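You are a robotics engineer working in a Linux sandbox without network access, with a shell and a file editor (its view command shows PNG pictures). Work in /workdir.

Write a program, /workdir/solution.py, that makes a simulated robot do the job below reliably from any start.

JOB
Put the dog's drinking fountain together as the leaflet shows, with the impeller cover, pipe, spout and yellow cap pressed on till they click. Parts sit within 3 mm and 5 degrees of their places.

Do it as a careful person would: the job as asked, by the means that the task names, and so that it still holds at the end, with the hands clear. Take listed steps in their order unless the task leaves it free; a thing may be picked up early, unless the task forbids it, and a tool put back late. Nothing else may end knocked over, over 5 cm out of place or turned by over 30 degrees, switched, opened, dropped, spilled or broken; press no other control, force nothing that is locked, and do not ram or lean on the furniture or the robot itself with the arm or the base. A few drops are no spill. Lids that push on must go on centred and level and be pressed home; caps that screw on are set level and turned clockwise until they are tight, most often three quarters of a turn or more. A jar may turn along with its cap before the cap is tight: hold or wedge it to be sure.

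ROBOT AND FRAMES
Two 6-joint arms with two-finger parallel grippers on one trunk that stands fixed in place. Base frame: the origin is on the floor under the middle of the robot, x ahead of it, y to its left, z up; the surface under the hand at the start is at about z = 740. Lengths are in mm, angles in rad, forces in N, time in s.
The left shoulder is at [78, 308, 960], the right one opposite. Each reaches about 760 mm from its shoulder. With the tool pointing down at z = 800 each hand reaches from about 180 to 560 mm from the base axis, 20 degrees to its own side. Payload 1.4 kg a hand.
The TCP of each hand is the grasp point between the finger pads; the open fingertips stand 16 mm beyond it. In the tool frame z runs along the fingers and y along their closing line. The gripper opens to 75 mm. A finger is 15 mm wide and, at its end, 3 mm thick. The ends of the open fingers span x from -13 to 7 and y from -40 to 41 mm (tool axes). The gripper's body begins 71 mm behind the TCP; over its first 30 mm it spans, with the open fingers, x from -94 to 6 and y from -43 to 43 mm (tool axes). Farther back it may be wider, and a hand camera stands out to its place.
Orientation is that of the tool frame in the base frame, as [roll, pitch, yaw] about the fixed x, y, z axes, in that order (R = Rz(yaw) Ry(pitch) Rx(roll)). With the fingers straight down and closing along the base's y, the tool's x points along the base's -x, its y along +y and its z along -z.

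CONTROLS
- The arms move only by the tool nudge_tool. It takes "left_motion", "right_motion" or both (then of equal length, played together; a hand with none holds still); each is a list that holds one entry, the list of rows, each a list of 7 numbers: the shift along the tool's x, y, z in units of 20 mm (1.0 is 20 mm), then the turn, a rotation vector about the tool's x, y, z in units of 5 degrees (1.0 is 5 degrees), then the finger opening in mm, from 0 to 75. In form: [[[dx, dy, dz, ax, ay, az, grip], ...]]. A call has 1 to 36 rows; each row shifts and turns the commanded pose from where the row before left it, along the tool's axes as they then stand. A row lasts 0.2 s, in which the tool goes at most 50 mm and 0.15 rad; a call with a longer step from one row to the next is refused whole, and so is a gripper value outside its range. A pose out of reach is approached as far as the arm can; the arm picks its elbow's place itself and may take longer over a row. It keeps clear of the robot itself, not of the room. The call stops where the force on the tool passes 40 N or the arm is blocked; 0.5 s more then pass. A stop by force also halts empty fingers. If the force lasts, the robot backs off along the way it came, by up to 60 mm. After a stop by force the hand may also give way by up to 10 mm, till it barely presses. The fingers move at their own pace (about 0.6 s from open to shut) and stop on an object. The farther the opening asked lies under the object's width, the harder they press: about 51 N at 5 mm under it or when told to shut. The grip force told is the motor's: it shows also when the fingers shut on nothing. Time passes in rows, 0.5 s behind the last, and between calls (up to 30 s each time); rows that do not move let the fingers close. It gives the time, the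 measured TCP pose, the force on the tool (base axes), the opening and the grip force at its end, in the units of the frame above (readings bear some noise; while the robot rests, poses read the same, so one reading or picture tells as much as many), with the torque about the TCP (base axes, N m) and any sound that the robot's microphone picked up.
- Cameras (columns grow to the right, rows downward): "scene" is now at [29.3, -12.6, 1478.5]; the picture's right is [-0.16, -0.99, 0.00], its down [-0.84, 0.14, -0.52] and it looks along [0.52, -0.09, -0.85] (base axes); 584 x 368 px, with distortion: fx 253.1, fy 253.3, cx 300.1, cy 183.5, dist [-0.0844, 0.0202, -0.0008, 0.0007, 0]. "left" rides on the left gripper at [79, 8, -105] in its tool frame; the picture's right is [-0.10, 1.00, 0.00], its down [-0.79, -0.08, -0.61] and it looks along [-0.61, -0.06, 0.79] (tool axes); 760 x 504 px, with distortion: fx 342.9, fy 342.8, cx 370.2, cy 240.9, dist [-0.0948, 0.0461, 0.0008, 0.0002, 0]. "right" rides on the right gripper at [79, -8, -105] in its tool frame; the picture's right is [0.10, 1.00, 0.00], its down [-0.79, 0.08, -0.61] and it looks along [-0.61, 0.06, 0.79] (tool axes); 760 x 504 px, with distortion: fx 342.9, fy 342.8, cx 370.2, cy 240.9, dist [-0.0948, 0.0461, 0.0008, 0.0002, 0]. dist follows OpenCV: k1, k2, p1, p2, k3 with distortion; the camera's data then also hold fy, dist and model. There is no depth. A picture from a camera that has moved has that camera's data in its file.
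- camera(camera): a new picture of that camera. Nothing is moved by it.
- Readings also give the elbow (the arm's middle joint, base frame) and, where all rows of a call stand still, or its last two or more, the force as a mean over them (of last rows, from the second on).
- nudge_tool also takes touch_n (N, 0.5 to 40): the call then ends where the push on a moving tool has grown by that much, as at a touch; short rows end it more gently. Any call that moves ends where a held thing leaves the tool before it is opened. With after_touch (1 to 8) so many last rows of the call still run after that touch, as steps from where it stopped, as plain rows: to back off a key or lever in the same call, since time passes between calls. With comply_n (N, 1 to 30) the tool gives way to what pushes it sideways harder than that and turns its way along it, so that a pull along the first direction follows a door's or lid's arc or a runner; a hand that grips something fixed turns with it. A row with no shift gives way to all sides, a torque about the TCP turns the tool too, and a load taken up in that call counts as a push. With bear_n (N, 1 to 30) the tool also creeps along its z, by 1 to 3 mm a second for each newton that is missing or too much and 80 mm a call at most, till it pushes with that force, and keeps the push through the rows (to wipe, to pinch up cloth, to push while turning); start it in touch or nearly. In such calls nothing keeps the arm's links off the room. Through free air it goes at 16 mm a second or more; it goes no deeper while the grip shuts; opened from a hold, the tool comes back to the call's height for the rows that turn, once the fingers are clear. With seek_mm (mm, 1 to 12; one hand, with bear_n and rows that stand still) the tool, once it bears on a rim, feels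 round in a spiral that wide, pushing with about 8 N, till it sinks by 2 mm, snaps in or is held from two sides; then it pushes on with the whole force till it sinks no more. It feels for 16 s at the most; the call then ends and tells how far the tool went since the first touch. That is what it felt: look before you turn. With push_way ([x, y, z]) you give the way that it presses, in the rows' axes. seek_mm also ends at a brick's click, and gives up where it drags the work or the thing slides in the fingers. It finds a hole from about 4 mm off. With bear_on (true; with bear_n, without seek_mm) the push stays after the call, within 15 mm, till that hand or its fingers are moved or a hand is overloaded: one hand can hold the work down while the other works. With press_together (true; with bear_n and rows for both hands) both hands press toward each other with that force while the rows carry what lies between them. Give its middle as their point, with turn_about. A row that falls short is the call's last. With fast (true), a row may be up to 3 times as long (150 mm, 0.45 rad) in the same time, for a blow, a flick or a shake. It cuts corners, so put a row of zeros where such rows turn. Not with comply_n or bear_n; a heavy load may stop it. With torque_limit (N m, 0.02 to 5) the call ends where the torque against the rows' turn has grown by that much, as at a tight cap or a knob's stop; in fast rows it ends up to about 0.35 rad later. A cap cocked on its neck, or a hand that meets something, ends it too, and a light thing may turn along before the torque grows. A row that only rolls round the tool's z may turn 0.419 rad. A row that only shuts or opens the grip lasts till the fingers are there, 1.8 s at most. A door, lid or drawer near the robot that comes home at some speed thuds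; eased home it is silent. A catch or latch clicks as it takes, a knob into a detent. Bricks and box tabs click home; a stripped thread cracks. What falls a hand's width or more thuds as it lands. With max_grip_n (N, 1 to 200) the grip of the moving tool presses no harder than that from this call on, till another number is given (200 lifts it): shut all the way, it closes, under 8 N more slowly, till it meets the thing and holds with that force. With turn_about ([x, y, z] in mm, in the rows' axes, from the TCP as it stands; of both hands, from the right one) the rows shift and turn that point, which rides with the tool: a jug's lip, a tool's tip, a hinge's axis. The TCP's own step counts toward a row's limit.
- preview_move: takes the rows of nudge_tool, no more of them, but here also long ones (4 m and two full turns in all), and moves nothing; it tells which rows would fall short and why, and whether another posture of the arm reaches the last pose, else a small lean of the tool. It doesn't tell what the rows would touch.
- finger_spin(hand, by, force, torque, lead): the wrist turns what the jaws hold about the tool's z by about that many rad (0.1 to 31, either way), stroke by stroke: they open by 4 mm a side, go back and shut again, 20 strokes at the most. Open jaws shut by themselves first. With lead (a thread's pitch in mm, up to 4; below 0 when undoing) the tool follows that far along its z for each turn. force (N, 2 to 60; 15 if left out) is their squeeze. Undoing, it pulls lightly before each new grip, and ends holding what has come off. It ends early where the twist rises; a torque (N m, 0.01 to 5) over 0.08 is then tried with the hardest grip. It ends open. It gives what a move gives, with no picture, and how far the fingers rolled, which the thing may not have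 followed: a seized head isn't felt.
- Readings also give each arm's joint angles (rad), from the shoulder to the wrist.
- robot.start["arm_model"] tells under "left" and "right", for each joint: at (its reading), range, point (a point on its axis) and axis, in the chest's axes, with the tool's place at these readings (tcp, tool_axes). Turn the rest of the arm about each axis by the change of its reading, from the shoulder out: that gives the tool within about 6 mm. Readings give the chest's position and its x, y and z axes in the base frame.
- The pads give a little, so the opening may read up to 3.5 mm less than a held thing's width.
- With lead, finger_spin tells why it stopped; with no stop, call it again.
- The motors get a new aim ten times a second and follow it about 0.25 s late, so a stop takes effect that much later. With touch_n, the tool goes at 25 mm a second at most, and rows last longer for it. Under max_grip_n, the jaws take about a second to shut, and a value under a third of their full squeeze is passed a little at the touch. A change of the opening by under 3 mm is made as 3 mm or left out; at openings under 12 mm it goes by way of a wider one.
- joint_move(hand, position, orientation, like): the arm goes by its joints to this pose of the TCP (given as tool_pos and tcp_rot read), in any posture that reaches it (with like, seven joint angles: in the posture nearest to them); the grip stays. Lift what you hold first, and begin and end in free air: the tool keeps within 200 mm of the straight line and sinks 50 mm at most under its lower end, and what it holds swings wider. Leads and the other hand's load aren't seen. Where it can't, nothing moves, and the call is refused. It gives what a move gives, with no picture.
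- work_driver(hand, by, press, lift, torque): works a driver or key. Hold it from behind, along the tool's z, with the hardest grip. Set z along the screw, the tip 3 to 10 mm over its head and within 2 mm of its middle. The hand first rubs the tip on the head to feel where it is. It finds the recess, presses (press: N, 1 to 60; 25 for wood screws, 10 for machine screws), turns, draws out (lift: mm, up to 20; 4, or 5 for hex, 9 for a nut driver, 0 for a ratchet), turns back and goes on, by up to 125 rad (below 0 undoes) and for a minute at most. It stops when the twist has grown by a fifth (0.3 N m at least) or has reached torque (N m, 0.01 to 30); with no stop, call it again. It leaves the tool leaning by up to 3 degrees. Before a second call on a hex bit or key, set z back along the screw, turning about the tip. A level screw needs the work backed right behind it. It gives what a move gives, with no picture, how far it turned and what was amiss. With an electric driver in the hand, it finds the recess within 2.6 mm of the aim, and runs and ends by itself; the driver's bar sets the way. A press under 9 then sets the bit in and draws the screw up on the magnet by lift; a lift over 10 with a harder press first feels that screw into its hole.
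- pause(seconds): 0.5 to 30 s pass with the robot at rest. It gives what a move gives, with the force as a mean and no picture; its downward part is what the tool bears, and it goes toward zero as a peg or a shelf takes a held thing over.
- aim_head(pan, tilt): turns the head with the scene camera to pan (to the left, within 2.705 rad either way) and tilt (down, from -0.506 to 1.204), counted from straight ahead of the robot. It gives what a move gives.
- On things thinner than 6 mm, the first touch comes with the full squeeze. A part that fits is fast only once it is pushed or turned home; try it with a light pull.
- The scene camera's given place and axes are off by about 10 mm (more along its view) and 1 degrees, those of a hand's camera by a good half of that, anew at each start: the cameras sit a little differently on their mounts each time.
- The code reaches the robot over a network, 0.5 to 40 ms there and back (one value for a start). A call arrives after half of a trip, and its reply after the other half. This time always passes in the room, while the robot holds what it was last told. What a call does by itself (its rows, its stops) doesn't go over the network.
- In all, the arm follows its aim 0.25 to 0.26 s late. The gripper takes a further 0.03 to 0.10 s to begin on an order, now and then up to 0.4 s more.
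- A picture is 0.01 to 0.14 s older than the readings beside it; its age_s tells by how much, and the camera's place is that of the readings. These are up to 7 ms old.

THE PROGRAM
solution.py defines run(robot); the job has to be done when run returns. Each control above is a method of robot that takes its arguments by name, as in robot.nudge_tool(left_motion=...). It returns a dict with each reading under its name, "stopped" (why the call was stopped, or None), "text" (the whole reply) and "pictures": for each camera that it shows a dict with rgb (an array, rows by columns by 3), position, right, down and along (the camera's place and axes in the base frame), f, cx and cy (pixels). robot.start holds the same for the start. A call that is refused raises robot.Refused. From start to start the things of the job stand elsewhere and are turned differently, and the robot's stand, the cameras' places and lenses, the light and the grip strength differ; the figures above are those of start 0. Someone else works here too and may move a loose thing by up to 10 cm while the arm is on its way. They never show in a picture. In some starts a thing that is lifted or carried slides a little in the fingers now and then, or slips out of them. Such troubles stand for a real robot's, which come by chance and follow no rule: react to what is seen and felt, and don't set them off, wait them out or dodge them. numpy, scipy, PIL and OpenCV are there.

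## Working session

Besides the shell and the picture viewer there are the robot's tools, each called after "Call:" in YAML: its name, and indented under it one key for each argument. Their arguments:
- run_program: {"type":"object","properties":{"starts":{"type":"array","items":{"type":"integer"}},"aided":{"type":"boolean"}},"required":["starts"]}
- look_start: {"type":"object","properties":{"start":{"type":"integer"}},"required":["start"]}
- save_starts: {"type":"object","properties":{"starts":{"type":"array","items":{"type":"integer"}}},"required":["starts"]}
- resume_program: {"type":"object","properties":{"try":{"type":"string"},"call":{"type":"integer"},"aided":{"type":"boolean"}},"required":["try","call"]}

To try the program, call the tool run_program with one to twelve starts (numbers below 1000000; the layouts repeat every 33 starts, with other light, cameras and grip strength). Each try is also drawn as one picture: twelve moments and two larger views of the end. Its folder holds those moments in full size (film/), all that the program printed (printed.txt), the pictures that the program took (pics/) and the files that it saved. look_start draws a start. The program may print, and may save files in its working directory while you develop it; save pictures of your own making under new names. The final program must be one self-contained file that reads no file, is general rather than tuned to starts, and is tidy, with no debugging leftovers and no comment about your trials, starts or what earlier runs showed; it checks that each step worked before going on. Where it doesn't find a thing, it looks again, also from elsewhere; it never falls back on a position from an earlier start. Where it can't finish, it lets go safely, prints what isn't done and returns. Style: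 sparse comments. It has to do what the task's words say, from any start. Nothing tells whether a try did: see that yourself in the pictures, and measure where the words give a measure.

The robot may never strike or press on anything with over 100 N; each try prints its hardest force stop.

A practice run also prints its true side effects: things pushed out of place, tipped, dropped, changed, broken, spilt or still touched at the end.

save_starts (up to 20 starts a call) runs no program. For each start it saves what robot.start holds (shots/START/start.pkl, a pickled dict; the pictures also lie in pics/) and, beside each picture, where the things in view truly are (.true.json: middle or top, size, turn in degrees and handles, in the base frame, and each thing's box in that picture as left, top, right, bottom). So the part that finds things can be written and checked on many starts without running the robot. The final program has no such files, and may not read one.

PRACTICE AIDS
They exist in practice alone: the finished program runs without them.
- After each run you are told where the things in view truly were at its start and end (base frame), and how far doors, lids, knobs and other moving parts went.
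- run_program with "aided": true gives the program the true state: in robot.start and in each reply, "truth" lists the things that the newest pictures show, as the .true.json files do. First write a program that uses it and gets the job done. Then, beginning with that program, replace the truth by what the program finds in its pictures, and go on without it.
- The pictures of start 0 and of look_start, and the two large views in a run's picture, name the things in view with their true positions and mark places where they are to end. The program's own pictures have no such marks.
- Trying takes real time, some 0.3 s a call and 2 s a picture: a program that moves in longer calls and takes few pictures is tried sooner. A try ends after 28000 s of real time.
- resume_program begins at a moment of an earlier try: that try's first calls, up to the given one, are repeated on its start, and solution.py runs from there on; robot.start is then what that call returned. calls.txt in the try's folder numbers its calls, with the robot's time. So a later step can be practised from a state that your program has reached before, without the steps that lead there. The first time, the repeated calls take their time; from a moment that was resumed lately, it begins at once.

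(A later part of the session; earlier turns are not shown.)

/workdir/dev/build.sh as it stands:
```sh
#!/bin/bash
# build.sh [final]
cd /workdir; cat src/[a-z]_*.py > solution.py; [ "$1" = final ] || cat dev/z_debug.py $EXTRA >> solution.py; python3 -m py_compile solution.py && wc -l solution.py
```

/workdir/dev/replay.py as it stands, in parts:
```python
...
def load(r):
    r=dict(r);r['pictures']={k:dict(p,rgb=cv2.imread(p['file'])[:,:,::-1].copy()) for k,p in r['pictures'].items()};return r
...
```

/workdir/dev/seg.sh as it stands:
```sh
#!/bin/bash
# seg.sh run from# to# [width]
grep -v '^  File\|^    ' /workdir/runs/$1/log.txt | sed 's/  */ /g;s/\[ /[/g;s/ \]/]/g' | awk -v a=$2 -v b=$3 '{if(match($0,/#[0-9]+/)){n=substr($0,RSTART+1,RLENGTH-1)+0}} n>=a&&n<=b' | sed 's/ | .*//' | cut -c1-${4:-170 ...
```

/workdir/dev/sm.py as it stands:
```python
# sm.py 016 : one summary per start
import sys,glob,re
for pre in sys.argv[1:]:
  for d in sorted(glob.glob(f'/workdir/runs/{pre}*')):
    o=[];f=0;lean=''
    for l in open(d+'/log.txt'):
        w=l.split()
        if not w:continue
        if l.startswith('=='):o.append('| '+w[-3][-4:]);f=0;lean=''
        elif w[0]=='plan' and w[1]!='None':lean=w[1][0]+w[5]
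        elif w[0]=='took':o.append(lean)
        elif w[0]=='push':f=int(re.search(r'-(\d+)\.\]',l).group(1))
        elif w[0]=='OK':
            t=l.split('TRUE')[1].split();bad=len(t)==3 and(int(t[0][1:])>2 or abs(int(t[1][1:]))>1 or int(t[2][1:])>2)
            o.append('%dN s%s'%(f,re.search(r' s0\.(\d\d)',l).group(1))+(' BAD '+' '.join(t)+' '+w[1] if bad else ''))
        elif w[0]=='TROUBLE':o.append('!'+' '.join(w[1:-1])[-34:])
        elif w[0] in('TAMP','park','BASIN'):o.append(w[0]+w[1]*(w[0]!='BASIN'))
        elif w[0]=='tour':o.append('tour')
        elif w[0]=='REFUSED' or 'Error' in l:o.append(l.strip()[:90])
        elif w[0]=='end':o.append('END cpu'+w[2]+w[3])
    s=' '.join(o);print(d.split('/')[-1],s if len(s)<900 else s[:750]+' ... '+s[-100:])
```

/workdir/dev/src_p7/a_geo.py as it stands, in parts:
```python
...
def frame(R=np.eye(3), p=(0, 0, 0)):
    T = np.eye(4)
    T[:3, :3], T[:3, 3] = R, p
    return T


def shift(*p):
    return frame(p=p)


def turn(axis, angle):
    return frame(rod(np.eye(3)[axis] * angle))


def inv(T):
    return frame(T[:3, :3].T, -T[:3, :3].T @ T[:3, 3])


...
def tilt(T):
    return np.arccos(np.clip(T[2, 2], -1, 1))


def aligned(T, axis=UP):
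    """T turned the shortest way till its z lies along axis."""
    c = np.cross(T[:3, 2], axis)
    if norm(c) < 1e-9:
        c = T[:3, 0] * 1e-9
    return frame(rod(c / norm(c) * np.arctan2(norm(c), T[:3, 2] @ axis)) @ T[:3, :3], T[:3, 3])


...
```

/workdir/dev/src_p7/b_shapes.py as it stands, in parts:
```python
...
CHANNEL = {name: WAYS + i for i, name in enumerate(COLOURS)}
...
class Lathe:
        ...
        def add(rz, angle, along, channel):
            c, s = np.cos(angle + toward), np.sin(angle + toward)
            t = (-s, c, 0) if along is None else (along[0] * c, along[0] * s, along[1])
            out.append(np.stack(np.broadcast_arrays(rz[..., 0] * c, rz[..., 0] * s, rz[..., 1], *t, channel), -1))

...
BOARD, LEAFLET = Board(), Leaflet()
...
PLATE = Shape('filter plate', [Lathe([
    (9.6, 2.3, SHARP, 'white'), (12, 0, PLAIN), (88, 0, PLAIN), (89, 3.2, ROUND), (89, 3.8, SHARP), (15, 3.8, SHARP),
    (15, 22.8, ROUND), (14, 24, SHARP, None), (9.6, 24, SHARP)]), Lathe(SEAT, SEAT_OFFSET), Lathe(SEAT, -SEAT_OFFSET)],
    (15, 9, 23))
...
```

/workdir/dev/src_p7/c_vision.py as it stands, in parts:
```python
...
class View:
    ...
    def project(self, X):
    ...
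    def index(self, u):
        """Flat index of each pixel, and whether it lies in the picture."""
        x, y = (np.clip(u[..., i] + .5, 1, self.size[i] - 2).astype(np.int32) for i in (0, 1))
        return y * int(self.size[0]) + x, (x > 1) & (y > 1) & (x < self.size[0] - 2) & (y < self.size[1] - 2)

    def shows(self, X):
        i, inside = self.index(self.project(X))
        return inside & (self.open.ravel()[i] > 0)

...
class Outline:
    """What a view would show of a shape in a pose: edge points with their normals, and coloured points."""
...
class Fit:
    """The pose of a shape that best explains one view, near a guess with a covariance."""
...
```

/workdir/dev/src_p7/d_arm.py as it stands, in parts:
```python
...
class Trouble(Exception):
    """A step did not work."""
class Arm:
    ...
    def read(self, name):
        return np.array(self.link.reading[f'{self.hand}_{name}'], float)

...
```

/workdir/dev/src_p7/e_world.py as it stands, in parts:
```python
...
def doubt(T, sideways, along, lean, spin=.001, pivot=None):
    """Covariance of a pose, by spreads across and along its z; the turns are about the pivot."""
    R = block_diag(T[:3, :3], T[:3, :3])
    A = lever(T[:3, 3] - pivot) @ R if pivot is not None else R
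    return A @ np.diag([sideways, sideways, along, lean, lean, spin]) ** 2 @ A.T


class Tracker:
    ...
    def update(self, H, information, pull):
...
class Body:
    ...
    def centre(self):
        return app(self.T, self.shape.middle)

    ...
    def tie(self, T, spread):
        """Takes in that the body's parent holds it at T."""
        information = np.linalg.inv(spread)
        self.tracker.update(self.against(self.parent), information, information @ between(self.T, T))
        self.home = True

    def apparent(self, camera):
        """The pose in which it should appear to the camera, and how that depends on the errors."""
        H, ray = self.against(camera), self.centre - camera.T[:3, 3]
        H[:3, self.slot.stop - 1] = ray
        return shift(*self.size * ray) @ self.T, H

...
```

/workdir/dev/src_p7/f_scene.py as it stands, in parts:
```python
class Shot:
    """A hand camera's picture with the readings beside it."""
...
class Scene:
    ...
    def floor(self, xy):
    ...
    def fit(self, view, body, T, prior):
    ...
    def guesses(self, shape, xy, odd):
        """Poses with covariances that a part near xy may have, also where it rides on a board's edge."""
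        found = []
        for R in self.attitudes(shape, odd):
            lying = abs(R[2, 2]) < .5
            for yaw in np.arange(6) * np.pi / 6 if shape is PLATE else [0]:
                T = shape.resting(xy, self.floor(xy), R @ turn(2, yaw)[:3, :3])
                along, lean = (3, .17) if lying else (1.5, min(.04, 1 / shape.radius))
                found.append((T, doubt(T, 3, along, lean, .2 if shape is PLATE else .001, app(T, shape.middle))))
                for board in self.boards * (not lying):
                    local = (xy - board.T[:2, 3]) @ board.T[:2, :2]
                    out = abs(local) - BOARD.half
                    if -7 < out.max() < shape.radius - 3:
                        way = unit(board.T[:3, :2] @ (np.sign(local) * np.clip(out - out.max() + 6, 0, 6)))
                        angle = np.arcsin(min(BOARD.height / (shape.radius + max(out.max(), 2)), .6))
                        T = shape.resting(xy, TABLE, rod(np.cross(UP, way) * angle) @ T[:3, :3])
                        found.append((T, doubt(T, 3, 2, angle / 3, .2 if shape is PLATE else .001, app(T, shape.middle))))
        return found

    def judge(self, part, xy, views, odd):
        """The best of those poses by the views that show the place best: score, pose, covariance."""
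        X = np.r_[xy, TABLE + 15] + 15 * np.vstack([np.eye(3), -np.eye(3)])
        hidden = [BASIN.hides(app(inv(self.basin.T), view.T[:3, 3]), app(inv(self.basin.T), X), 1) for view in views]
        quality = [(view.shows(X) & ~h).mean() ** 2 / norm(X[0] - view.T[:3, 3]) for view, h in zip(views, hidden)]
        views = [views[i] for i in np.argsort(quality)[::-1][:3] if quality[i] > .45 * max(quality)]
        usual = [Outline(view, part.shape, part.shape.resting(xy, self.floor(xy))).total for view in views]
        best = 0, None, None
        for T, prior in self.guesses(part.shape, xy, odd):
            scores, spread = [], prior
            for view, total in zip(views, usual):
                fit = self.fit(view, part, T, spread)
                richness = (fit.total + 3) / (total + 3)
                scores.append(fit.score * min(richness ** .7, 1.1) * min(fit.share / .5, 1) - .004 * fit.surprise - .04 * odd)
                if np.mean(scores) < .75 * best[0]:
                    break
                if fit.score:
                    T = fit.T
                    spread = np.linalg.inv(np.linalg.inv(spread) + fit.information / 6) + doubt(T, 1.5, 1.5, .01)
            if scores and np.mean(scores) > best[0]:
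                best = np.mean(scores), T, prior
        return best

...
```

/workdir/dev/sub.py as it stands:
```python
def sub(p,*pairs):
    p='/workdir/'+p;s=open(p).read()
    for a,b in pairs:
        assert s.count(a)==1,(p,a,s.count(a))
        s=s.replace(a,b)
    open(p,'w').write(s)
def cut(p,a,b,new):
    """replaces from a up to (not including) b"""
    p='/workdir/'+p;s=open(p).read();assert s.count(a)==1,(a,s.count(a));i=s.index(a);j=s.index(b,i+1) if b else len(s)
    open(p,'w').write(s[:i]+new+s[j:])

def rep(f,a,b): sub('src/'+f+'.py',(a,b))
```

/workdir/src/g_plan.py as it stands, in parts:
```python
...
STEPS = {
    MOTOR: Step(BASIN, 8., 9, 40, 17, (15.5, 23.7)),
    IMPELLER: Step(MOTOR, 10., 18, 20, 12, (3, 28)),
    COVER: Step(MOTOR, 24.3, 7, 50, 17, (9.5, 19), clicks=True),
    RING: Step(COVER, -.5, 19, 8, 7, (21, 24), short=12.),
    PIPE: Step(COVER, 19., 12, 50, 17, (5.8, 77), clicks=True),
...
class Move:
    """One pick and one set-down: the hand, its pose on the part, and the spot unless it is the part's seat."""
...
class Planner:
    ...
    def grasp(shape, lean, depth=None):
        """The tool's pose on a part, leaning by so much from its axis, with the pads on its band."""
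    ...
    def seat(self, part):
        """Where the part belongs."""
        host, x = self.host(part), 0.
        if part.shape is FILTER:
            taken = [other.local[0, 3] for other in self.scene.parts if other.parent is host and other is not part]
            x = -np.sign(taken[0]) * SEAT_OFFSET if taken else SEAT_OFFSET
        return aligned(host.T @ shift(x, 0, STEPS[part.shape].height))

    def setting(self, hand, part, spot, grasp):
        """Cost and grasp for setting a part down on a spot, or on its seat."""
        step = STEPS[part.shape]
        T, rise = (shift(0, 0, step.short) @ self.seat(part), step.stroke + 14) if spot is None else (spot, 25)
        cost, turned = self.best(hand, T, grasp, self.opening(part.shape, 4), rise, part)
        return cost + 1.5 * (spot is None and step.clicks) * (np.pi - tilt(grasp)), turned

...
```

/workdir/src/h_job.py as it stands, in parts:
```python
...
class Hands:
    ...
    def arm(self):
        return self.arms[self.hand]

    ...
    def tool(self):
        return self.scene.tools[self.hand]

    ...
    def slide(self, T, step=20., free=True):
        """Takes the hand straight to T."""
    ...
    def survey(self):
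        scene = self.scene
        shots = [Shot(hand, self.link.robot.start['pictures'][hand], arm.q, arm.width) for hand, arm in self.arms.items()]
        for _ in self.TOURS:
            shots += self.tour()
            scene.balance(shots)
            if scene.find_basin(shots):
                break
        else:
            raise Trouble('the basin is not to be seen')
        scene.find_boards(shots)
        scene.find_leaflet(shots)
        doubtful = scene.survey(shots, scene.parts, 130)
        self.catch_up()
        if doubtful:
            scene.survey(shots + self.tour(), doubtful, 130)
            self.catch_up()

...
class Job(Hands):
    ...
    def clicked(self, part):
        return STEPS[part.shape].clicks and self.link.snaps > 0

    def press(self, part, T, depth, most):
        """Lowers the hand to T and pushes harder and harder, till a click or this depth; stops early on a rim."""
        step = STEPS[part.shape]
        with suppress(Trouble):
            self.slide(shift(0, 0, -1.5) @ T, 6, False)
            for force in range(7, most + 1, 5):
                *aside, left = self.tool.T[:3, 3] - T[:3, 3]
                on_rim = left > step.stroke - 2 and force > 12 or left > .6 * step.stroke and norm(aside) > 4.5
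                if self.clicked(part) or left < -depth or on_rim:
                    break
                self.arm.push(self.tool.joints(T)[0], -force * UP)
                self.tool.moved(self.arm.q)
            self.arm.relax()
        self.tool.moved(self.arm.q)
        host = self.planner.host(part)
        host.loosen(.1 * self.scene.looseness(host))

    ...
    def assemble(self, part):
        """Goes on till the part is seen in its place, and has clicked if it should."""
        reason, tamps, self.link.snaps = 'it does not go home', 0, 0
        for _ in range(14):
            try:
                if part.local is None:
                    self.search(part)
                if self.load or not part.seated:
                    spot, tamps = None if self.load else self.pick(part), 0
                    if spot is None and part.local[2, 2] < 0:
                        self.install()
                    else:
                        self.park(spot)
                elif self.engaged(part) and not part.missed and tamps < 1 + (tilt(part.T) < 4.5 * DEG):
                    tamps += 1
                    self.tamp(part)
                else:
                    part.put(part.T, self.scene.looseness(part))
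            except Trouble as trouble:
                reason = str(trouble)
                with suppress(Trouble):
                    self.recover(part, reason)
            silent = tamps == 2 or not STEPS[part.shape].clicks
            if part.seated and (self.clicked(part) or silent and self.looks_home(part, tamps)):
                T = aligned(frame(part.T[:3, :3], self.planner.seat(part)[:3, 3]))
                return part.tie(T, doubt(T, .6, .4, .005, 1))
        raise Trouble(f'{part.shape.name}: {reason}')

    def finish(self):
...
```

```bash
cd /workdir && cat > dev/ring.sh <<'E'
for d in runs/$1_*; do echo ${d: -3} snaps $(grep -o snap $d/log.txt | wc -l) $(cat $d/printed.txt | head -3) $(awk '/== foam ring/{f=1} /== pipe/{f=0} f' $d/log.txt | grep -E "slid|relax|recapture|push" | sed -E 's/#[0-9]+ t[0-9]+//; s/ring \[[^]]*\]//; s/F\[[^]]*\]//; s/s0\.[0-9]+ true\[[^]]*\]//; s/tilt[0-9.]+//; s/miss.*//; s/push \[[^]]*\]/push/' | head -4 | tr -s ' ' ); done
E
python3 dev/sm.py 024 | sed -E 's/ s[0-9]+//g; s/ (7|12|17|0)N//g'; bash dev/ring.sh 024
```

```text
024_start157 tour | otor l28 | ller l21 | over l21 | ring r0 | pipe l21 | late l28 | lter l21 | lter r21 | dish r28 | pout r7 | cap r7 END cpu70#319
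024_start160 tour | otor r14 | ller r14 | over l42 | ring l21 | pipe l21 | late l28 | lter l21 | lter r49 | dish r14 | pout r7 | cap r7 END cpu71#341
024_start164 tour | otor r28 | ller l28 !d pose is now the measured one #78 TAMP#82 | over r14 | ring r0 | pipe l28 | late l35 | lter r35 | lter l21 | dish r35 | pout r21 | cap r0 END cpu81#366
024_start173 tour | otor r14 | ller r14 | over r28 | ring r0 | pipe l35 TAMP#159 22N | late l35 | lter l21 | lter r42 | dish r14 | pout r7 | cap r151 park#335 r75 park#357 r0 END cpu115#409
024_start182 tour | otor r14 | ller l7 TAMP#77 | over l7 | ring r0 | pipe l7 | late l14 | lter l7 | lter l7 | dish r0 | pout r0 | cap r0 END cpu71#343
024_start184 tour | otor r14 | ller l21 | over l21 | ring r0 | pipe l28 | late l28 | lter l0 park#212 r14 | lter l30 park#263 r7 | dish r0 ! pose is now the measured one #310 r7 | pout r0 TAMP#372 | cap r90 park#396 r49 park#415 r0 END cpu112#454
024_start187 tour | otor r14 TAMP#52 | ller l7 | over l7 | ring r0 | pipe l7 | late l14 | lter l7 | lter l14 !the arm was held up #246 | dish r0 | pout r0 BASIN | cap BASIN BASIN BASIN r0 BASIN BASIN BASIN BASIN BASIN BASIN BASIN BASIN END cpu81#354
024_start188 tour | otor l14 | ller l7 | over l7 | ring r0 ! pose is now the measured one #142 l0 | pipe l14 | late l14 | lter l7 | lter l7 | dish r0 | pout r0 | cap r0 BASIN BASIN END cpu81#367
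024_start190 tour | otor l28 | ller l21 | over l21 | ring r0 | pipe l21 | late l28 | lter l28 | lter r21 | dish r28 | pout r7 | cap r7 END cpu70#332
024_start193 tour | otor r14 | ller r14 | over l42 | ring l21 | pipe l21 TAMP#156 | late l28 | lter l21 | lter r49 | dish r14 | pout r7 | cap r7 END cpu69#345
024_start195 tour | otor r14 | ller l21 | over l21 TAMP#138 | ring r0 | pipe l28 TAMP#207 | late l28 | lter r28 | lter l14 | dish r7 | pout r14 | cap r7 END cpu78#398
024_start197 tour | otor l28 !d pose is now the measured one #36 r28 | ller l28 | over r14 TAMP#135 | ring r0 | pipe l28 | late l35 | lter r35 | lter l21 | dish r35 | pout r21 | cap r0 END cpu83#395
157 snaps 4 slid w56.3 off[ 0.2 -0.4 10.3] relax w56.3 off[-0.1 0.3 10.9] recapture t0.3 t0
160 snaps 4 slid w52.1 off[ 2.9 -2.3 16.3] push w52.1 off[ 1.1 -2.5 10.5] relax w52.1 off[ 2. -3.7 12. ] recapture t0.2 t0
164 snaps 4 slid w51.5 off[-2.1 -0.2 7.3] relax w51.8 off[-2. -0.1 6.3] recapture t0.2 t0
173 snaps 4 slid w51.9 off[ 0.6 0.6 14.2] relax w51.9 off[ 0.6 0.2 15.9] recapture t0.1 t0
182 snaps 4 slid w53.4 off[-0.9 0.9 13.7] relax w54.4 off[-0.8 0.5 13.7] recapture t0.1 t0
184 snaps 4 slid w52.2 off[ 2.3 1.5 14.6] relax w53.6 off[ 2.1 2.3 13.8] recapture t0.1 t0
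187 snaps 4 slid w53.9 off[-0.9 -0. 12.3] relax w54.6 off[-1.9 -0.6 11.3] recapture t0.3 t0
188 snaps 4 slid w52.0 off[-0.9 -2.3 9.3] relax w52.0 off[-3. -2.3 9.1] recapture t35.8 t36 slid w55.2 off[ 0. -0.6 11.9]
190 snaps 4 slid w51.5 off[-0.2 0.7 10.6] relax w51.5 off[-0.2 1.1 10.9] recapture t0.3 t0
193 snaps 4 slid w52.2 off[ 0.9 -1.4 14.7] relax w52.2 off[ 1.4 -0.7 15.8] recapture t0.5 t0
195 snaps 4 slid w54.6 off[-0.3 1.4 9.2] relax w54.6 off[-0.3 1.2 10.1] recapture t0.1 t0
197 snaps 4 slid w53.6 off[ 1.6 -0.4 16.6] push w53.6 off[ 0.5 0.9 15.1] relax w53.6 off[-0. 1.1 16.4] recapture t0.3 t0
```

```bash
cd /workdir && S() { echo "-- $1"; dev/seg.sh $1 $2 $3 165 | sed -E 's/relerr.*//; s/; the commanded.*//' | grep -v "^ plan\|^ settle\|{'stopped"; }; S 024_start164 73 86; S 024_start184 306 314;  S 024_start187 243 252; S 024_start188 128 146; S 024_start197 33 40
```

```text
-- 024_start164
 look #73 t100 w20.6 impeller [455.2 -108.6 792.4] t0.3 s0.58 true[1.8 -1.4 -0.4] t1 seat[-0.5 0.9 20.1] 
 look #75 t101 w20.6 impeller [455.4 -110.1 792.1] t0.2 s0.56 true[2.6 0.1 -1.1] t0 seat[-0.3 1.3 19.8] 
 slid #76 t103 F[-1.6 2.5 6.5] w20.6 off[1. -0.2 17.] tilt0.5 miss [0.9 0.1 18.4]
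 push [-0. -0. -7.] #77 t105 F[-0.1 1.7 11.7] w20.6 off[-0.5 1.2 15.] tilt0.2
 TROUBLE stopped in row 3 (left hand): the force on the tool passed its limit at 42 N (the readings are from after the stop)
 look #79 t106 w20.6 impeller [455. -110.3 775.6] t0.6 s0.56 true[3. -0.7 -0.6] t1 seat[-0.6 1.1 3.3] 
 release #79 t106
 look #82 t108 w30.7 impeller [453.9 -109.3 775.2] t1.4 s0.64 true[3.1 -1.7 -3.2] t0 seat[-1.5 1.7 2.7] 
 TAMP #82 t108
-- 024_start184
 look #306 t346 w47.2 dish [373.3 -478. 762.6] t0.1 s0.71 true[1.7 1. -0.6] t0
 took #307 t347 w35.3
 look #309 t348 w35.3 dish [372.9 -477.5 779.1] t0.7 s0.72 true[2.1 0.5 -2.1] t0
 TROUBLE stopped in row 4 (right hand): the held thing left the tool
-- 024_start187
 look #244 t260 w40.3 filter [261.4 378.7 781.2] t0.2 s0.63 true[2.6 -0.7 -2.2] t0
 STOPS #245 t266 [-0.3 -3.9 8.1 -4.7 -0.5 -0.6] [-153.6 153.6]
 TROUBLE the arm was held up #246 t266
 look #250 t271 w40.3 filter [378.3 -83. 910.] t0.5 s0.60 true[1.7 -0. -2.] t0 seat[-3.2 5.4 90.9] 
 look #252 t273 w40.3 filter [382. -88.1 841.] t0.6 s0.60 true[1. 0.1 -1.] t1 seat[0.6 0.3 22.] 
-- 024_start188
 relax #128 t147 F[-3.8 -3. 0.8] w52.0 off[-3. -2.3 9.1] tilt0.7
 release #128 t147
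 look #131 t149 w64.0 ring [410.2 -34.5 786.5] t0.0 s0.73 MISS1 true[-4.2 10.5 7.5] t36 seat[-0. -0. 3.] 
 recapture ring [405.3 -24.8 794.2] t35.8 s0.88 true[0.7 0.8 -0.2] t36
 look #134 t159 w67.9 ring [405.5 -25.1 793.5] t36.8 s0.76 true[0.5 1.1 0.5] t36
 look #136 t160 w67.9 ring [405.5 -25. 793.5] t37.3 s0.84 true[0.5 1. 0.5] t36
 look #138 t162 w67.9 ring [405.5 -24.9 793.6] t37.3 s0.84 true[0.5 0.9 0.4] t36
 look #140 t162 w67.9 ring [405.5 -24.9 793.6] t37.3 s0.84 true[0.5 0.9 0.4] t36
 TROUBLE stopped in row 1 (left hand): the held thing left the tool
 took #143 t167 w55.2
 look #146 t168 w55.2 ring [405. -27.4 818.5] t38.5 s0.72 true[1. 0.4 -0.5] t38 seat[-1.6 0.5 37.7] 
-- 024_start197
 look #33 t70 w54.0 motor [447. 88. 763.1] t0.9 s0.50 true[1. -1. -0.1] t0
 took #35 t72 w41.0
 TROUBLE stopped in row 3 (left hand): the held thing left the tool
```

```bash
cd /workdir && grep -h "BASIN" runs/02[0-4]*/log.txt | sed 's/  */ /g' | cut -c1-100 | sort | uniq -c | sort -k1,1nr | head -30; grep -c BASIN runs/02[0-4]*/log.txt | grep -v ":0"
```

```text
      5  BASIN basin [381.6 -37.4 786. ] t0.2 s0.59 MISS1 true[0.4 1.4 0. ] t0
      4  BASIN basin [381.5 -37.4 786. ] t0.2 s0.59 MISS1 true[0.5 1.4 0. ] t0
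      4  BASIN basin [409.8 -34.6 786.2] t0.2 s0.67 MISS1 true[ 1.2 0.6 -0.2] t0
      2  BASIN basin [381.5 -37.3 786. ] t0.2 s0.59 MISS1 true[0.5 1.3 0. ] t0
      2  BASIN basin [410.6 -34.7 786. ] t0.1 s0.64 MISS1 true[0.4 0.7 0. ] t0
      1  BASIN basin [ 496.6 -130.6 786.1] t0.2 s0.71 MISS1 true[ 1.4 -0.4 -0.1] t0
      1  BASIN basin [ 497.6 -131.4 786.1] t0.2 s0.67 MISS1 true[ 0.4 -0.6 -0.1] t0
      1  BASIN basin [381.5 -37.5 786. ] t0.2 s0.59 MISS1 true[0.5 1.5 0. ] t0
      1  BASIN basin [407.8 -92.6 786. ] t0.2 s0.62 MISS1 true[ 0.2 1.6 -0. ] t0
      1  BASIN basin [409.8 -34.8 786.2] t0.2 s0.67 MISS1 true[ 1.2 0.8 -0.2] t0
runs/021_start155/log.txt:5
runs/021_start156/log.txt:1
runs/023_start175/log.txt:2
runs/024_start187/log.txt:12
runs/024_start188/log.txt:2
```

```bash
cd /workdir && cat src/b_shapes.py; awk 'length>120' src/*.py | wc -l; awk 'length>130' src/*.py | wc -l
```

```text
# ---------------------------------------------------------------- shapes

# Mean and spread of log(red / green), log(blue / green) and log(brightness), against the table.
COLOURS = {
    'sky': ((-.28, .19, -.6), (.11, .08, .45)),
    'black': ((.02, 0, -1.4), (.12, .14, .55)),
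    'white': ((.01, -.01, 0), (.05, .06, .35)),
    'grey': ((.01, .03, -.6), (.05, .06, .3)),
    'steel': ((.01, .03, -.35), (.05, .06, .28)),
    'blue': ((-.5, .6, -.9), (.25, .2, .5)),
    'green': ((-.36, -.62, -1.2), (.2, .2, .55)),
    'teal': ((-.8, 0, -.85), (.3, .1, .5)),
    'yellow': ((.2, -1.2, -.6), (.12, .3, .5)),
    'wood': ((.24, -.48, -.3), (.08, .14, .4)),
    'table': ((0, 0, -.03), (.04, .05, .22)),
}
WAYS = 8
CHANNEL = {name: WAYS + i for i, name in enumerate(COLOURS)}
PLAIN, ROUND, SHARP = 0, 1, 2


class Lathe:
    """A solid of revolution. Rows (r, z, kind of edge[, colour from here on]) run out, up and back in."""

    def __init__(self, rows, x=0.):
        self.at = np.array([x, 0., 0.])
        self.a = np.array([row[:2] for row in rows], float)
        self.edge = np.array([row[2] for row in rows])
        self.paint, colour = [], None
        for row in rows:
            colour = row[3] if len(row) > 3 else colour
            self.paint.append(CHANNEL.get(colour))
        self.d = np.roll(self.a, -1, 0) - self.a
        self.length = norm(self.d)
        self.normal = self.d[:, ::-1] * [1, -1] / self.length[:, None]
        self.convex = (np.roll(self.normal, 1, 0) * self.d).sum(1) < 0

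    def features(self, eye, step):
        """Rows of point, tangent and channel (-1 on an edge, else its colour) that face the eye."""
        eye = eye - self.at
        rho, toward = np.hypot(*eye[:2]) + 1e-9, np.arctan2(eye[1], eye[0])
        limit = self.normal[:, 0] * self.a[:, 0] - self.normal[:, 1] * (eye[2] - self.a[:, 1])
        out = []

        def circle(r, gap):
            n = int(np.clip(2 * np.pi * r / gap, 6, 120))
            return (np.arange(n) + .5) * 2 * np.pi / n

        def facing(i, angle, by=0.):
            return self.normal[i, 0] * rho * np.cos(angle) > limit[i] + by

        def add(rz, angle, along, channel):
            c, s = np.cos(angle + toward), np.sin(angle + toward)
            t = (-s, c, 0) if along is None else (along[0] * c, along[0] * s, along[1])
            out.append(np.stack(np.broadcast_arrays(rz[..., 0] * c, rz[..., 0] * s, rz[..., 1], *t, channel), -1))

        for i, rz in enumerate(self.a):
            if self.edge[i]:
                angle = circle(rz[0], step)
                below, above = facing(i - 1, angle), facing(i, angle)
                add(rz, angle[(below != above) & self.convex[i] | below & above & (self.edge[i] == SHARP)], None, -1)
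            n = int(self.length[i] / step + .5)
            if n and self.edge[i] and self.edge[(i + 1) % len(self.a)] and abs(limit[i]) < self.normal[i, 0] * rho:
                side = np.arccos(limit[i] / (self.normal[i, 0] * rho))
                for angle in (side, -side):
                    add(rz + (np.arange(n)[:, None] + .5) / n * self.d[i], angle, unit(self.d[i]), -1)
            if self.paint[i] and self.length[i] > .6 * step:
                gap = max(step, self.a[:, 0].max() / 4)
                n = int(self.length[i] / gap) + 1
                for f in (np.arange(n) + .5) / n:
                    angle = circle(rz[0] + f * self.d[i, 0], gap)
                    add(rz + f * self.d[i], angle[facing(i, angle, .25 * norm(eye))], None, self.paint[i])
        out = np.vstack(out)
        out[:, :3] += self.at
        return out

    def hides(self, eye, X, slack):
        """Whether the solid stands between the eye and each point."""
        e, D = eye - self.at, X - eye
        A, B, C = (D[:, :2] ** 2).sum(1)[:, None], (D[:, :2] @ e[:2])[:, None], e[:2] @ e[:2]
        nr, nz = self.normal.T
        k, dz = nr * self.a[:, 0] + nz * (self.a[:, 1] - e[2]), D[:, 2:]
        a, b = nr ** 2 * A - (nz * dz) ** 2, nr ** 2 * B + k * nz * dz
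        flat = abs(nr) < 1e-6
        disc = np.where(flat, 0, b * b - a * (nr ** 2 * C - k ** 2))
        hidden = np.zeros(len(X), bool)
        with np.errstate(all='ignore'):
            for t in ((-b + np.sqrt(disc)) / a, (-b - np.sqrt(disc)) / a):
                r, z = np.sqrt(A * t * t + 2 * B * t + C) - self.a[:, 0], e[2] + t * dz - self.a[:, 1]
                along = nr * z - nz * r
                hidden |= ((t > 0) & (t < 1 - slack / norm(D)[:, None]) & (along >= 0) & (along <= self.length)
                           & (abs(nr * r + nz * z) < 1e-3) & (flat | (disc > 1e-7 * b * b))).any(1)
        return hidden

    def distance(self, X):
        """From points to the solid; below zero inside it."""
        X = X - self.at
        p = np.c_[np.hypot(X[:, 0], X[:, 1]), X[:, 2]][:, None] - self.a
        f = np.clip((p * self.d).sum(2) / self.length ** 2, 0, 1)
        gap = norm(p - f[..., None] * self.d)[:, self.a[:, 0] * 2 + self.d[:, 0] > 0].min(1)
        crosses = ((p[..., 1] < 0) != (p[..., 1] < self.d[:, 1])) & ((p * self.normal).sum(2) * self.d[:, 1] < 0)
        return np.where(crosses.sum(1) % 2, -gap, gap)


class Shape:
    """A part: its solids, the half width and band of heights where it is gripped, and the score that proves it seen."""

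    def __init__(self, name, lathes, grip=None, sure=.42, soft=False, lying=90 * DEG):
        self.name, self.lathes = name, lathes
        self.radius, self.height = lathes[0].a.max(0)
        self.middle = UP * self.height / 2
        self.reach = np.hypot(self.radius, self.height / 2)
        self.grip, self.soft, self.lying = grip, soft, lying
        self.sure, self.likely = sure, max(sure - .12, .3)

    def features(self, eye, step):
        F = np.vstack([lathe.features(eye, step) for lathe in self.lathes])
        return F[~self.hides(eye, F[:, :3], .4)]

    def hides(self, eye, X, slack):
        return np.any([lathe.hides(eye, X, slack) for lathe in self.lathes], 0)

    def distance(self, X):
        return np.min([lathe.distance(X) for lathe in self.lathes], 0)

    def drum(self):
        """Points round its foot and its top."""
        a = np.arange(16) * np.pi / 8
        return np.vstack([np.c_[self.radius * np.cos(a), self.radius * np.sin(a), 0 * a + z] for z in (0, self.height)])

    def lowest(self, R):
        r, z = self.lathes[0].a.T
        return (z * R[2, 2] - r * np.hypot(R[2, 0], R[2, 1])).min()

    def resting(self, xy, floor, R=np.eye(3)):
        """Pose with the middle over xy and the lowest point on the floor."""
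        return frame(R, [*(xy - (R @ self.middle)[:2]), floor - self.lowest(R)])


class Squashed:
    """A soft shape in a grip, shrunk by a factor along the closing line; that is the y axis of the given frame."""

    def __init__(self, shape, grip, factor):
        self.shape, self.middle = shape, shape.middle
        self.A = grip @ np.diag([1, factor, 1, 1]) @ inv(grip)

    def features(self, eye, step):
        F = self.shape.features(app(np.linalg.inv(self.A), eye), step)
        return np.c_[app(self.A, F[:, :3]), F[:, 3:6] @ self.A[:3, :3].T, F[:, 6]]


class Board:
    """A drying board."""
    name, half, height, radius, reach = 'board', np.array([125., 135.]), 9., 184., 184.
    middle, likely = UP * height / 2, .3

    def features(self, eye, step):
        rows = [[x, y, self.height, 1, 0, 0, CHANNEL['wood']] for x in range(-105, 106, 35) for y in range(-105, 106, 35)]
        for out, along in ((0, 1), (1, 0)):
            for side in (1, -1):
                for at in np.arange(18 - self.half[along], self.half[along] - 18, 2 * step):
                    row = np.array([0, 0, self.height * (side * eye[out] < self.half[out] + 10), 0, 0, 0, -1.])
                    row[[out, along, 3 + along]] = side * self.half[out], at, 1
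                    rows.append(row)
        return np.array(rows)

    def distance(self, X):
        d = abs(X - self.middle) - [*self.half, self.height / 2]
        return norm(np.maximum(d, 0)) + np.minimum(d.max(1), 0)


class Leaflet:
    """The sheet that leans back behind the parts: its outline, its dark band and its round picture."""
    rise, across = np.array([np.sin(.45), 0, np.cos(.45)]), np.array([0., 1., 0.])
    middle = 146 * rise

    def features(self, eye, step):
        rows = [(u, v, 1, 0, -1) for v in (3, 294) for u in range(-200, 201, 12)]
        rows += [(u, v, 0, 1, -1) for u in (-210, 210) for v in range(8, 290, 10)]
        rows += [(u, v, 1, 0, -1) for v in (183, 246) for u in range(-195, 115, 16)]
        for a in np.arange(0, 6.2, .3):
            for r, channel in ((35, -1), (22, CHANNEL['grey'])):
                rows.append((r * np.cos(a) - 120, r * np.sin(a) + 46, -np.sin(a), np.cos(a), channel))
        rows, plane = np.array(rows), np.array([self.across, self.rise])
        return np.c_[rows[:, :2] @ plane, rows[:, 2:4] @ plane, rows[:, 4]]

    def distance(self, X):
        return np.max([X @ np.cross(self.rise, self.across), abs(X[:, 1]) - 210, X[:, 2] - 265], 0)


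BOARD, LEAFLET = Board(), Leaflet()
SEAT_OFFSET = 52.
SEAT = [(21.5, 3.8, PLAIN), (24.4, 3.8, ROUND), (24.4, 9.6, SHARP), (22.7, 9.6, ROUND), (21.5, 7.8, SHARP)]
BASIN = Shape('basin', [Lathe([
    (0, 0, PLAIN), (86, 0, PLAIN), (87.6, 3, ROUND), (90.1, 6, ROUND, 'sky'), (94, 30, ROUND), (95.8, 79, ROUND),
    (95.8, 90, ROUND), (94.5, 92, SHARP), (91.4, 92, SHARP), (89.9, 66, SHARP), (82.9, 66, SHARP), (80, 12, PLAIN),
    (76, 8, PLAIN), (25.5, 8, ROUND), (25.5, 17, SHARP), (23.5, 17, ROUND), (21.7, 14.8, SHARP), (21.7, 8, PLAIN),
    (0, 8, PLAIN)])])
MOTOR = Shape('motor', [Lathe([
    (0, 0, PLAIN, 'black'), (19.8, 0, ROUND), (20.5, .5, SHARP), (20.5, 23.7, SHARP), (12.5, 23.7, ROUND),
    (12.5, 26, ROUND), (11.5, 28, SHARP), (8.9, 28, SHARP), (7.9, 26.5, PLAIN), (7.9, 10, PLAIN), (0, 10, PLAIN)])],
    (20.8, 12, 23), .36)
IMPELLER = Shape('impeller', [Lathe([
    (0, 0, PLAIN, 'black'), (6.5, 0, ROUND), (7.2, .6, SHARP), (7.2, 18.1, ROUND, 'white'), (11.1, 18.1, SHARP),
    (11.1, 20, ROUND), (8, 20, PLAIN), (8, 28, PLAIN), (0, 29, PLAIN)])], (11, 16, 28), .4, lying=78 * DEG)
COVER = Shape('impeller cover', [Lathe([
    (13, 0, SHARP, 'grey'), (16.2, 0, ROUND), (16.9, .5, SHARP), (16.9, 17.4, ROUND), (15.6, 19, SHARP),
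    (5.3, 19, SHARP), (5.3, 29.8, ROUND), (4.4, 31, ROUND, None), (3.2, 31, SHARP), (3.2, 17, PLAIN),
    (13, 17, PLAIN)])], (16.9, 5, 17), .4)
RING = Shape('foam ring', [Lathe([
    (17.7, 1, SHARP, 'blue'), (19, 0, PLAIN), (27.1, 0, ROUND), (27.9, .9, SHARP), (27.9, 22.9, SHARP),
    (27, 24, ROUND), (17.7, 24, SHARP, None)])], (27.9, 6, 23), .52, soft=True)
PIPE = Shape('pipe', [Lathe([
    (6, 0, SHARP, 'white'), (8.2, 0, ROUND), (8.8, .3, SHARP), (8.8, 75, ROUND), (7.6, 77, ROUND, None),
    (6.3, 77, SHARP)])], (8.8, 40, 70))
PLATE = Shape('filter plate', [Lathe([
    (9.6, 2.3, SHARP, 'white'), (12, 0, PLAIN), (88, 0, PLAIN), (89, 3.2, ROUND), (89, 3.8, SHARP), (15, 3.8, SHARP),
    (15, 22.8, ROUND), (14, 24, SHARP, None), (9.6, 24, SHARP)]), Lathe(SEAT, SEAT_OFFSET), Lathe(SEAT, -SEAT_OFFSET)],
    (15, 9, 23))
FILTER = Shape('carbon filter', [Lathe([
    (0, 0, PLAIN, 'green'), (20, 0, ROUND), (20.9, 1, SHARP), (20.9, 16.7, SHARP), (19.5, 18, ROUND),
    (17.4, 18, SHARP, 'black'), (0, 18, PLAIN)])], (20.9, 7.5, 17), .45)
DISH = Shape('dish', [Lathe([
    (9.8, 6.9, SHARP, 'steel'), (12, 0, PLAIN), (90, 0, PLAIN), (97.1, 5.9, ROUND), (97.1, 11.9, SHARP),
    (93, 11.9, PLAIN), (90, 8.2, PLAIN), (17.9, 8.2, SHARP), (17.9, 24.6, SHARP), (17.1, 26, ROUND, None),
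    (9.8, 26, SHARP)])], (17.9, 11.5, 25), .38)
SPOUT = Shape('spout', [Lathe([
    (0, 0, PLAIN, 'teal'), (24.6, 0, ROUND), (25.8, .7, SHARP), (25.8, 10.3, ROUND), (23.7, 14.8, ROUND),
    (21.8, 16, ROUND), (14.6, 19.5, ROUND), (4.8, 19.9, SHARP), (4.8, 26.5, ROUND), (3.9, 28, ROUND, None),
    (2.9, 28, SHARP), (2.9, 19, PLAIN), (0, 19, PLAIN)])], (25.8, 2.5, 11), .48)
CAP = Shape('yellow cap', [Lathe([
    (0, 10, PLAIN), (5, 10, PLAIN), (5, 0, SHARP, 'yellow'), (9.9, 0, ROUND), (10.9, .7, SHARP), (10.9, 11.8, ROUND),
    (9, 16, SHARP), (0, 16, PLAIN)])], (10.9, 3, 13))
DECKS = {PLATE: 69.8, DISH: 94.2}

TIP = 16.5
FINGER = [(TIP, -6, 2.5), (0, -23, 5.2), (-13, -38, 7.6), (-37, -62, 17.5), (-50, -88, 23), (-68, -88, 28)]
HAND = [(-94, 8, 46, -65, -101), (-80, -8, 36, -101, -240), (8, 66, 15, -100, -128), (64, 95, 22, -89, -122)]


def hand_blocks(width):
    """The fingers, body, wrist and camera as convex blocks of eight corners, in the tool frame."""
    blocks = [[(x, side * (width / 2 + y), z) for z, far, thick in pair for x in (7, far) for y in (0, thick)]
              for side in (1, -1) for pair in zip(FINGER, FINGER[1:])]
    blocks += [[(x, y, z) for z in (z0, z1) for x in (x0, x1) for y in (-half, half)] for x0, x1, half, z0, z1 in HAND]
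    return np.array(blocks, float).reshape(-1, 2, 2, 2, 3)


@lru_cache(None)
def hand_points(width):
    points = []
    for block in hand_blocks(width):
        f = [np.linspace(0, 1, int(norm(np.diff(block, axis=i)).max() / 13) + 2) for i in range(3)]
        grid = np.einsum('ai,bj,ck,ijkx->abcx', *(np.c_[1 - t, t] for t in f), block)
        grid[1:-1, 1:-1, 1:-1] = np.nan
        points.append(grid[~np.isnan(grid[..., 0])])
    return np.vstack(points)


class Fingers:
    """The edges of the open fingers, by which a hand's camera is placed on its mount."""
    LINES = [[(7, 2.3, 14), (7, 5.2, 0), (7, 7.6, -13), (7, 12.6, -24.6), (7, 18.6, -40), (7, 23.8, -52)],
             [(-2, 0, 14.6), (-15.5, .1, 2.2), (-25.3, .65, -8.6), (-35.1, 1.3, -19), (-45, 1.9, -30)],
             [(7, .3, TIP), (7, 1.8, TIP)]]
    middle, reach = np.zeros(3), 60.

    def __init__(self, width):
        lines = [np.add(line, [0, width / 2, 0]) * [1, side, 1] for line in self.LINES for side in (1, -1)]
        self.rows = np.array([[*(a + f * (b - a)), *unit(b - a), -1] for line in lines for a, b in zip(line, line[1:])
                              for f in np.linspace(.1, .9, 5)])

    def features(self, eye, step):
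        return self.rows
15
0
```

View /workdir/runs/024_start184/film.png

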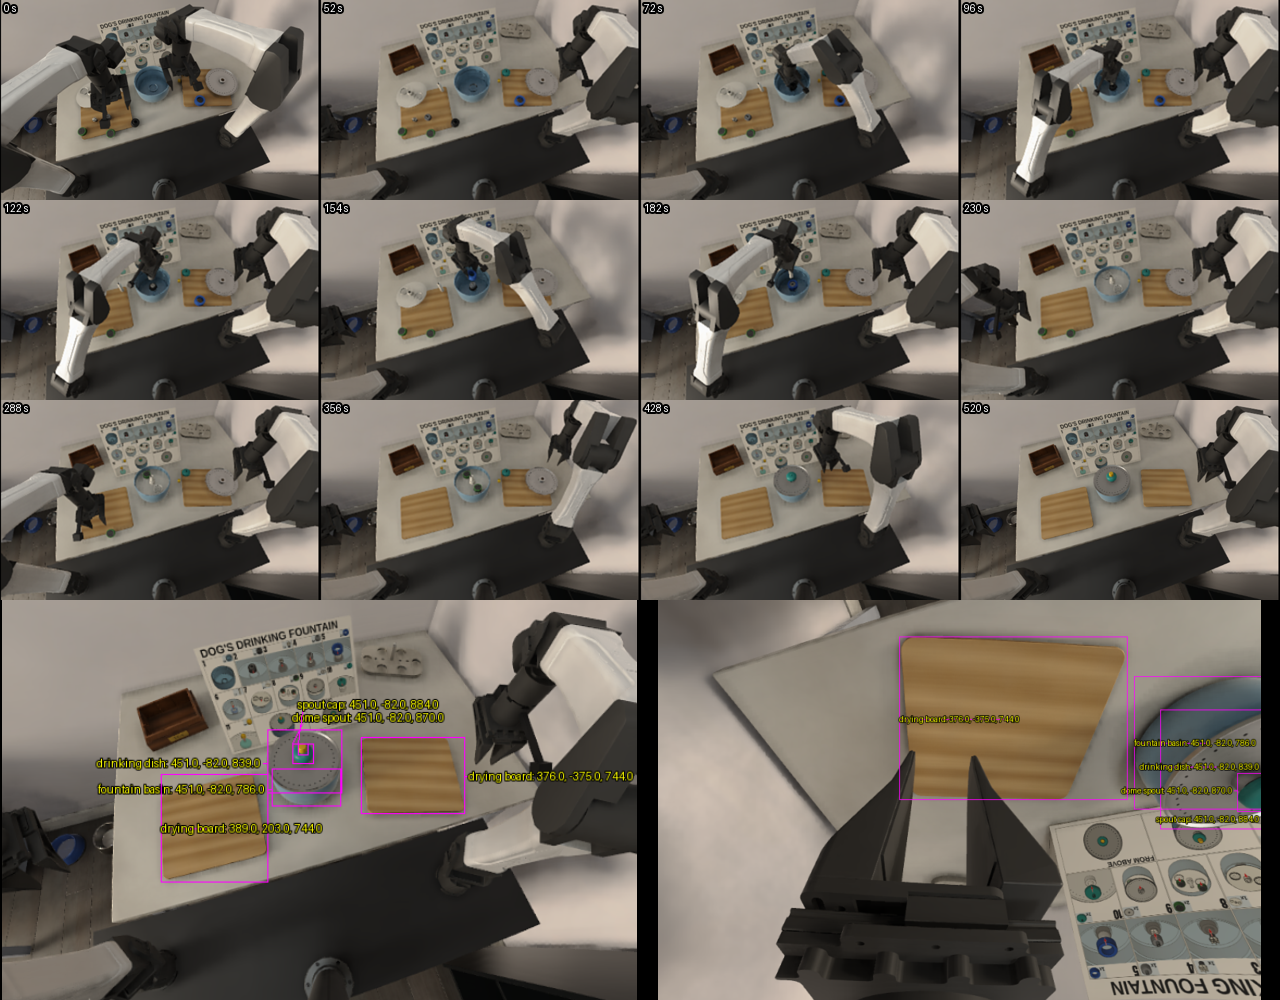

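```bash
cd /workdir && awk 'length>120 {print FILENAME":"FNR": "$0}' src/*.py; cat > dev/unused.py <<'E'
import ast,glob,collections
src=''.join(open(f).read() for f in sorted(glob.glob('/workdir/src/[a-z]_*.py')))
t=ast.parse(src);loads=collections.Counter();stores=set()
for n in ast.walk(t):
    if isinstance(n,ast.Name): (loads.update([n.id]) if isinstance(n.ctx,ast.Load) else stores.add(n.id))
    if isinstance(n,ast.Attribute): (loads.update([n.attr]) if isinstance(n.ctx,ast.Load) else stores.add(n.attr))
    if isinstance(n,(ast.FunctionDef,ast.ClassDef)): stores.add(n.name)
    if isinstance(n,ast.alias): stores.add(n.asname or n.name)
print('never read:',sorted(s for s in stores if not loads[s]))
for f in ast.walk(t):
    if isinstance(f,ast.FunctionDef):
        l={n.id for n in ast.walk(f) if isinstance(n,ast.Name) and isinstance(n.ctx,ast.Load)}
        s={n.id for n in ast.walk(f) if isinstance(n,ast.Name) and isinstance(n.ctx,ast.Store)}|{a.arg for a in f.args.args}
        u=s-l-{'_','self'}
        if u:print(f.name,u)
E
python3 dev/unused.py
```

```text
src/b_shapes.py:160:         rows = [[x, y, self.height, 1, 0, 0, CHANNEL['wood']] for x in range(-105, 106, 35) for y in range(-105, 106, 35)]
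src/d_arm.py:65:             self.link.call('joint_move', hand=self.hand, position=T[:3, 3].tolist(), like=self.read('joint angles').tolist(),
src/f_scene.py:67:         return max((Fit(view, shape, T, prior, others, in_front, by_colour) for shape in shapes), key=lambda fit: fit.score)
src/f_scene.py:109:                 T = shift(0, 0, z) @ part.apparent(camera)[0] @ middle @ turn(2, a) @ turn(1, b) @ turn(2, -a) @ inv(middle)
src/f_scene.py:136:             rgb = np.vstack([view.image.reshape(-1, 3)[view.index(view.project(X[view.shows(X)]))[0]] for view in views])
src/f_scene.py:182:         views = sorted(map(self.view, shots), key=lambda view: -Outline(view, LEAFLET, start @ shift(170, 0, 0)).count)[:3]
src/f_scene.py:238:                         found.append((T, doubt(T, 3, 2, angle / 3, .2 if shape is PLATE else .001, app(T, shape.middle))))
src/f_scene.py:254:                 scores.append(fit.score * min(richness ** .7, 1.1) * min(fit.share / .5, 1) - .004 * fit.surprise - .04 * odd)
src/g_plan.py:79:         """The cheapest turn of a grasp about the axis of a part at T: cost and grasp. Margins shrink once it is held."""
src/g_plan.py:125:                         known[k] = min(Move(extra + self.setting(hand, part, spot, grasp)[0], spot=spot) for extra, spot in goals)
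src/g_plan.py:130:         """The first move toward a goal: straight there, or by way of a stop (how it will rest, and goals that lead there)."""
src/g_plan.py:193:         """A move that sets a fallen part upright, or lays it so that the next can; let go askew, it tips the rest of the way."""
src/g_plan.py:195:         grasps = [(cost, hand, self.grasp(shape, lean, depth)) for cost, depth in ((0, 4.5), (1, 1.5)) for lean in self.ODD_LEANS]
src/h_job.py:96:         shots = [Shot(hand, self.link.robot.start['pictures'][hand], arm.q, arm.width) for hand, arm in self.arms.items()]
src/h_job.py:411:                 self.slide(shift(0, 0, self.scene.floor(self.load.centre[:2]) - self.load.T[2, 3]) @ self.tool.T, 6, False)
never read: ['_', '__init__', '__lt__']
features {'eye', 'step'}
features {'eye', 'step'}
```

```bash
cd /workdir/dev && cat > p9.py <<'E'
from sub import *
rep('b_shapes', """        rows = [[x, y, self.height, 1, 0, 0, CHANNEL['wood']] for x in range(-105, 106, 35) for y in range(-105, 106, 35)]
""", """        grid = range(-105, 106, 35)
        rows = [[x, y, self.height, 1, 0, 0, CHANNEL['wood']] for x in grid for y in grid]
""")
rep('d_arm', """position=T[:3, 3].tolist(), like=self.read('joint angles').tolist(),
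                           orientation=Rotation.from_matrix(T[:3, :3]).as_euler('xyz').tolist())""",
"""position=T[:3, 3].tolist(),
                           orientation=Rotation.from_matrix(T[:3, :3]).as_euler('xyz').tolist(),
                           like=self.read('joint angles').tolist())""")
rep('f_scene', """        return max((Fit(view, shape, T, prior, others, in_front, by_colour) for shape in shapes), key=lambda fit: fit.score)
""", """        fits = [Fit(view, shape, T, prior, others, in_front, by_colour) for shape in shapes]
        return max(fits, key=lambda fit: fit.score)
""")
rep('f_scene', """                T = shift(0, 0, z) @ part.apparent(camera)[0] @ middle @ turn(2, a) @ turn(1, b) @ turn(2, -a) @ inv(middle)
""", """                tipped = middle @ turn(2, a) @ turn(1, b) @ turn(2, -a) @ inv(middle)
                T = shift(0, 0, z) @ part.apparent(camera)[0] @ tipped
""")
rep('f_scene', """            rgb = np.vstack([view.image.reshape(-1, 3)[view.index(view.project(X[view.shows(X)]))[0]] for view in views])
""", """            rgb = np.vstack([view.image.reshape(-1, 3)[view.index(view.project(X[view.shows(X)]))[0]]
                             for view in views])
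""")
rep('f_scene', """        views = sorted(map(self.view, shots), key=lambda view: -Outline(view, LEAFLET, start @ shift(170, 0, 0)).count)[:3]
""", """        behind = start @ shift(170, 0, 0)
        views = sorted(map(self.view, shots), key=lambda view: -Outline(view, LEAFLET, behind).count)[:3]
""")
rep('f_scene', """        found = []
        for R in self.attitudes""", """        found, spin = [], .2 if shape is PLATE else .001
        for R in self.attitudes""")
rep('f_scene', "doubt(T, 3, along, lean, .2 if shape is PLATE else .001, app", "doubt(T, 3, along, lean, spin, app")
rep('f_scene', "doubt(T, 3, 2, angle / 3, .2 if shape is PLATE else .001, app", "doubt(T, 3, 2, angle / 3, spin, app")
rep('f_scene', """                richness = (fit.total + 3) / (total + 3)
                scores.append(fit.score * min(richness ** .7, 1.1) * min(fit.share / .5, 1) - .004 * fit.surprise - .04 * odd)
""", """                richness = min(((fit.total + 3) / (total + 3)) ** .7, 1.1)
                scores.append(fit.score * richness * min(fit.share / .5, 1) - .004 * fit.surprise - .04 * odd)
""")
rep('g_plan', "The cheapest turn of a grasp about the axis of a part at T: cost and grasp. Margins shrink once it is held.", "The cheapest turn of a grasp about the axis of a part at T: cost and grasp.")
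rep('g_plan', """                        known[k] = min(Move(extra + self.setting(hand, part, spot, grasp)[0], spot=spot) for extra, spot in goals)
""", """                        known[k] = min(Move(extra + self.setting(hand, part, spot, grasp)[0], spot=spot)
                                       for extra, spot in goals)
""")
rep('g_plan', "The first move toward a goal: straight there, or by way of a stop (how it will rest, and goals that lead there).", "The first move toward a goal: straight there, or by a stop (how it will rest, and goals that lead there).")
rep('g_plan', "A move that sets a fallen part upright, or lays it so that the next can; let go askew, it tips the rest of the way.", "A move that sets a fallen part upright, or lays it so that the next can; let go askew, it tips further.")
rep('g_plan', """        grasps = [(cost, hand, self.grasp(shape, lean, depth)) for cost, depth in ((0, 4.5), (1, 1.5)) for lean in self.ODD_LEANS]
""", """        grasps = [(cost, hand, self.grasp(shape, lean, depth))
                  for cost, depth in ((0, 4.5), (1, 1.5)) for lean in self.ODD_LEANS]
""")
rep('h_job', """        scene = self.scene
        shots = [Shot(hand, self.link.robot.start['pictures'][hand], arm.q, arm.width) for hand, arm in self.arms.items()]
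""", """        scene, pictures = self.scene, self.link.robot.start['pictures']
        shots = [Shot(hand, pictures[hand], arm.q, arm.width) for hand, arm in self.arms.items()]
""")
rep('h_job', """            with suppress(Trouble):
                self.slide(shift(0, 0, self.scene.floor(self.load.centre[:2]) - self.load.T[2, 3]) @ self.tool.T, 6, False)
""", """            drop = self.load.T[2, 3] - self.scene.floor(self.load.centre[:2])
            with suppress(Trouble):
                self.slide(shift(0, 0, -drop) @ self.tool.T, 6, False)
""")
rep('h_job', """        reason, tamps, self.link.snaps = 'it does not go home', 0, 0
""", """        reason, tamps = 'it does not go home', 0
""")
rep('h_job', """                T = aligned(frame(part.T[:3, :3], self.planner.seat(part)[:3, 3]))
                return part.tie(T, doubt(T, .6, .4, .005, 1))
        raise Trouble(f'{part.shape.name}: {reason}')
""", """                return self.accept(part)
        raise Trouble(f'{part.shape.name}: {reason}')

    def accept(self, part):
        \"\"\"Notes a part as home. A click that it still owes is not credited to the next part.\"\"\"
        clicks = STEPS[part.shape].clicks
        if clicks and not self.clicked(part):
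            print(f'The {part.shape.name} looks home and was pressed hard, but its click was not made out.')
        self.link.snaps = min(self.link.snaps - clicks, 0)
        T = aligned(frame(part.T[:3, :3], self.planner.seat(part)[:3, 3]))
        part.tie(T, doubt(T, .6, .4, .005, 1))
""")
rep('h_job', "        except Trouble as trouble:\n            print(f'Stopped", "        except (Trouble, np.linalg.LinAlgError) as trouble:\n            print(f'Stopped")
rep('h_job', "            except Trouble as trouble:\n                reason", "            except (Trouble, np.linalg.LinAlgError) as trouble:\n                reason")
E
python3 p9.py && cd .. && dev/build.sh && awk 'length>120' src/*.py | wc -l
```

```text
2009 solution.py
0
```

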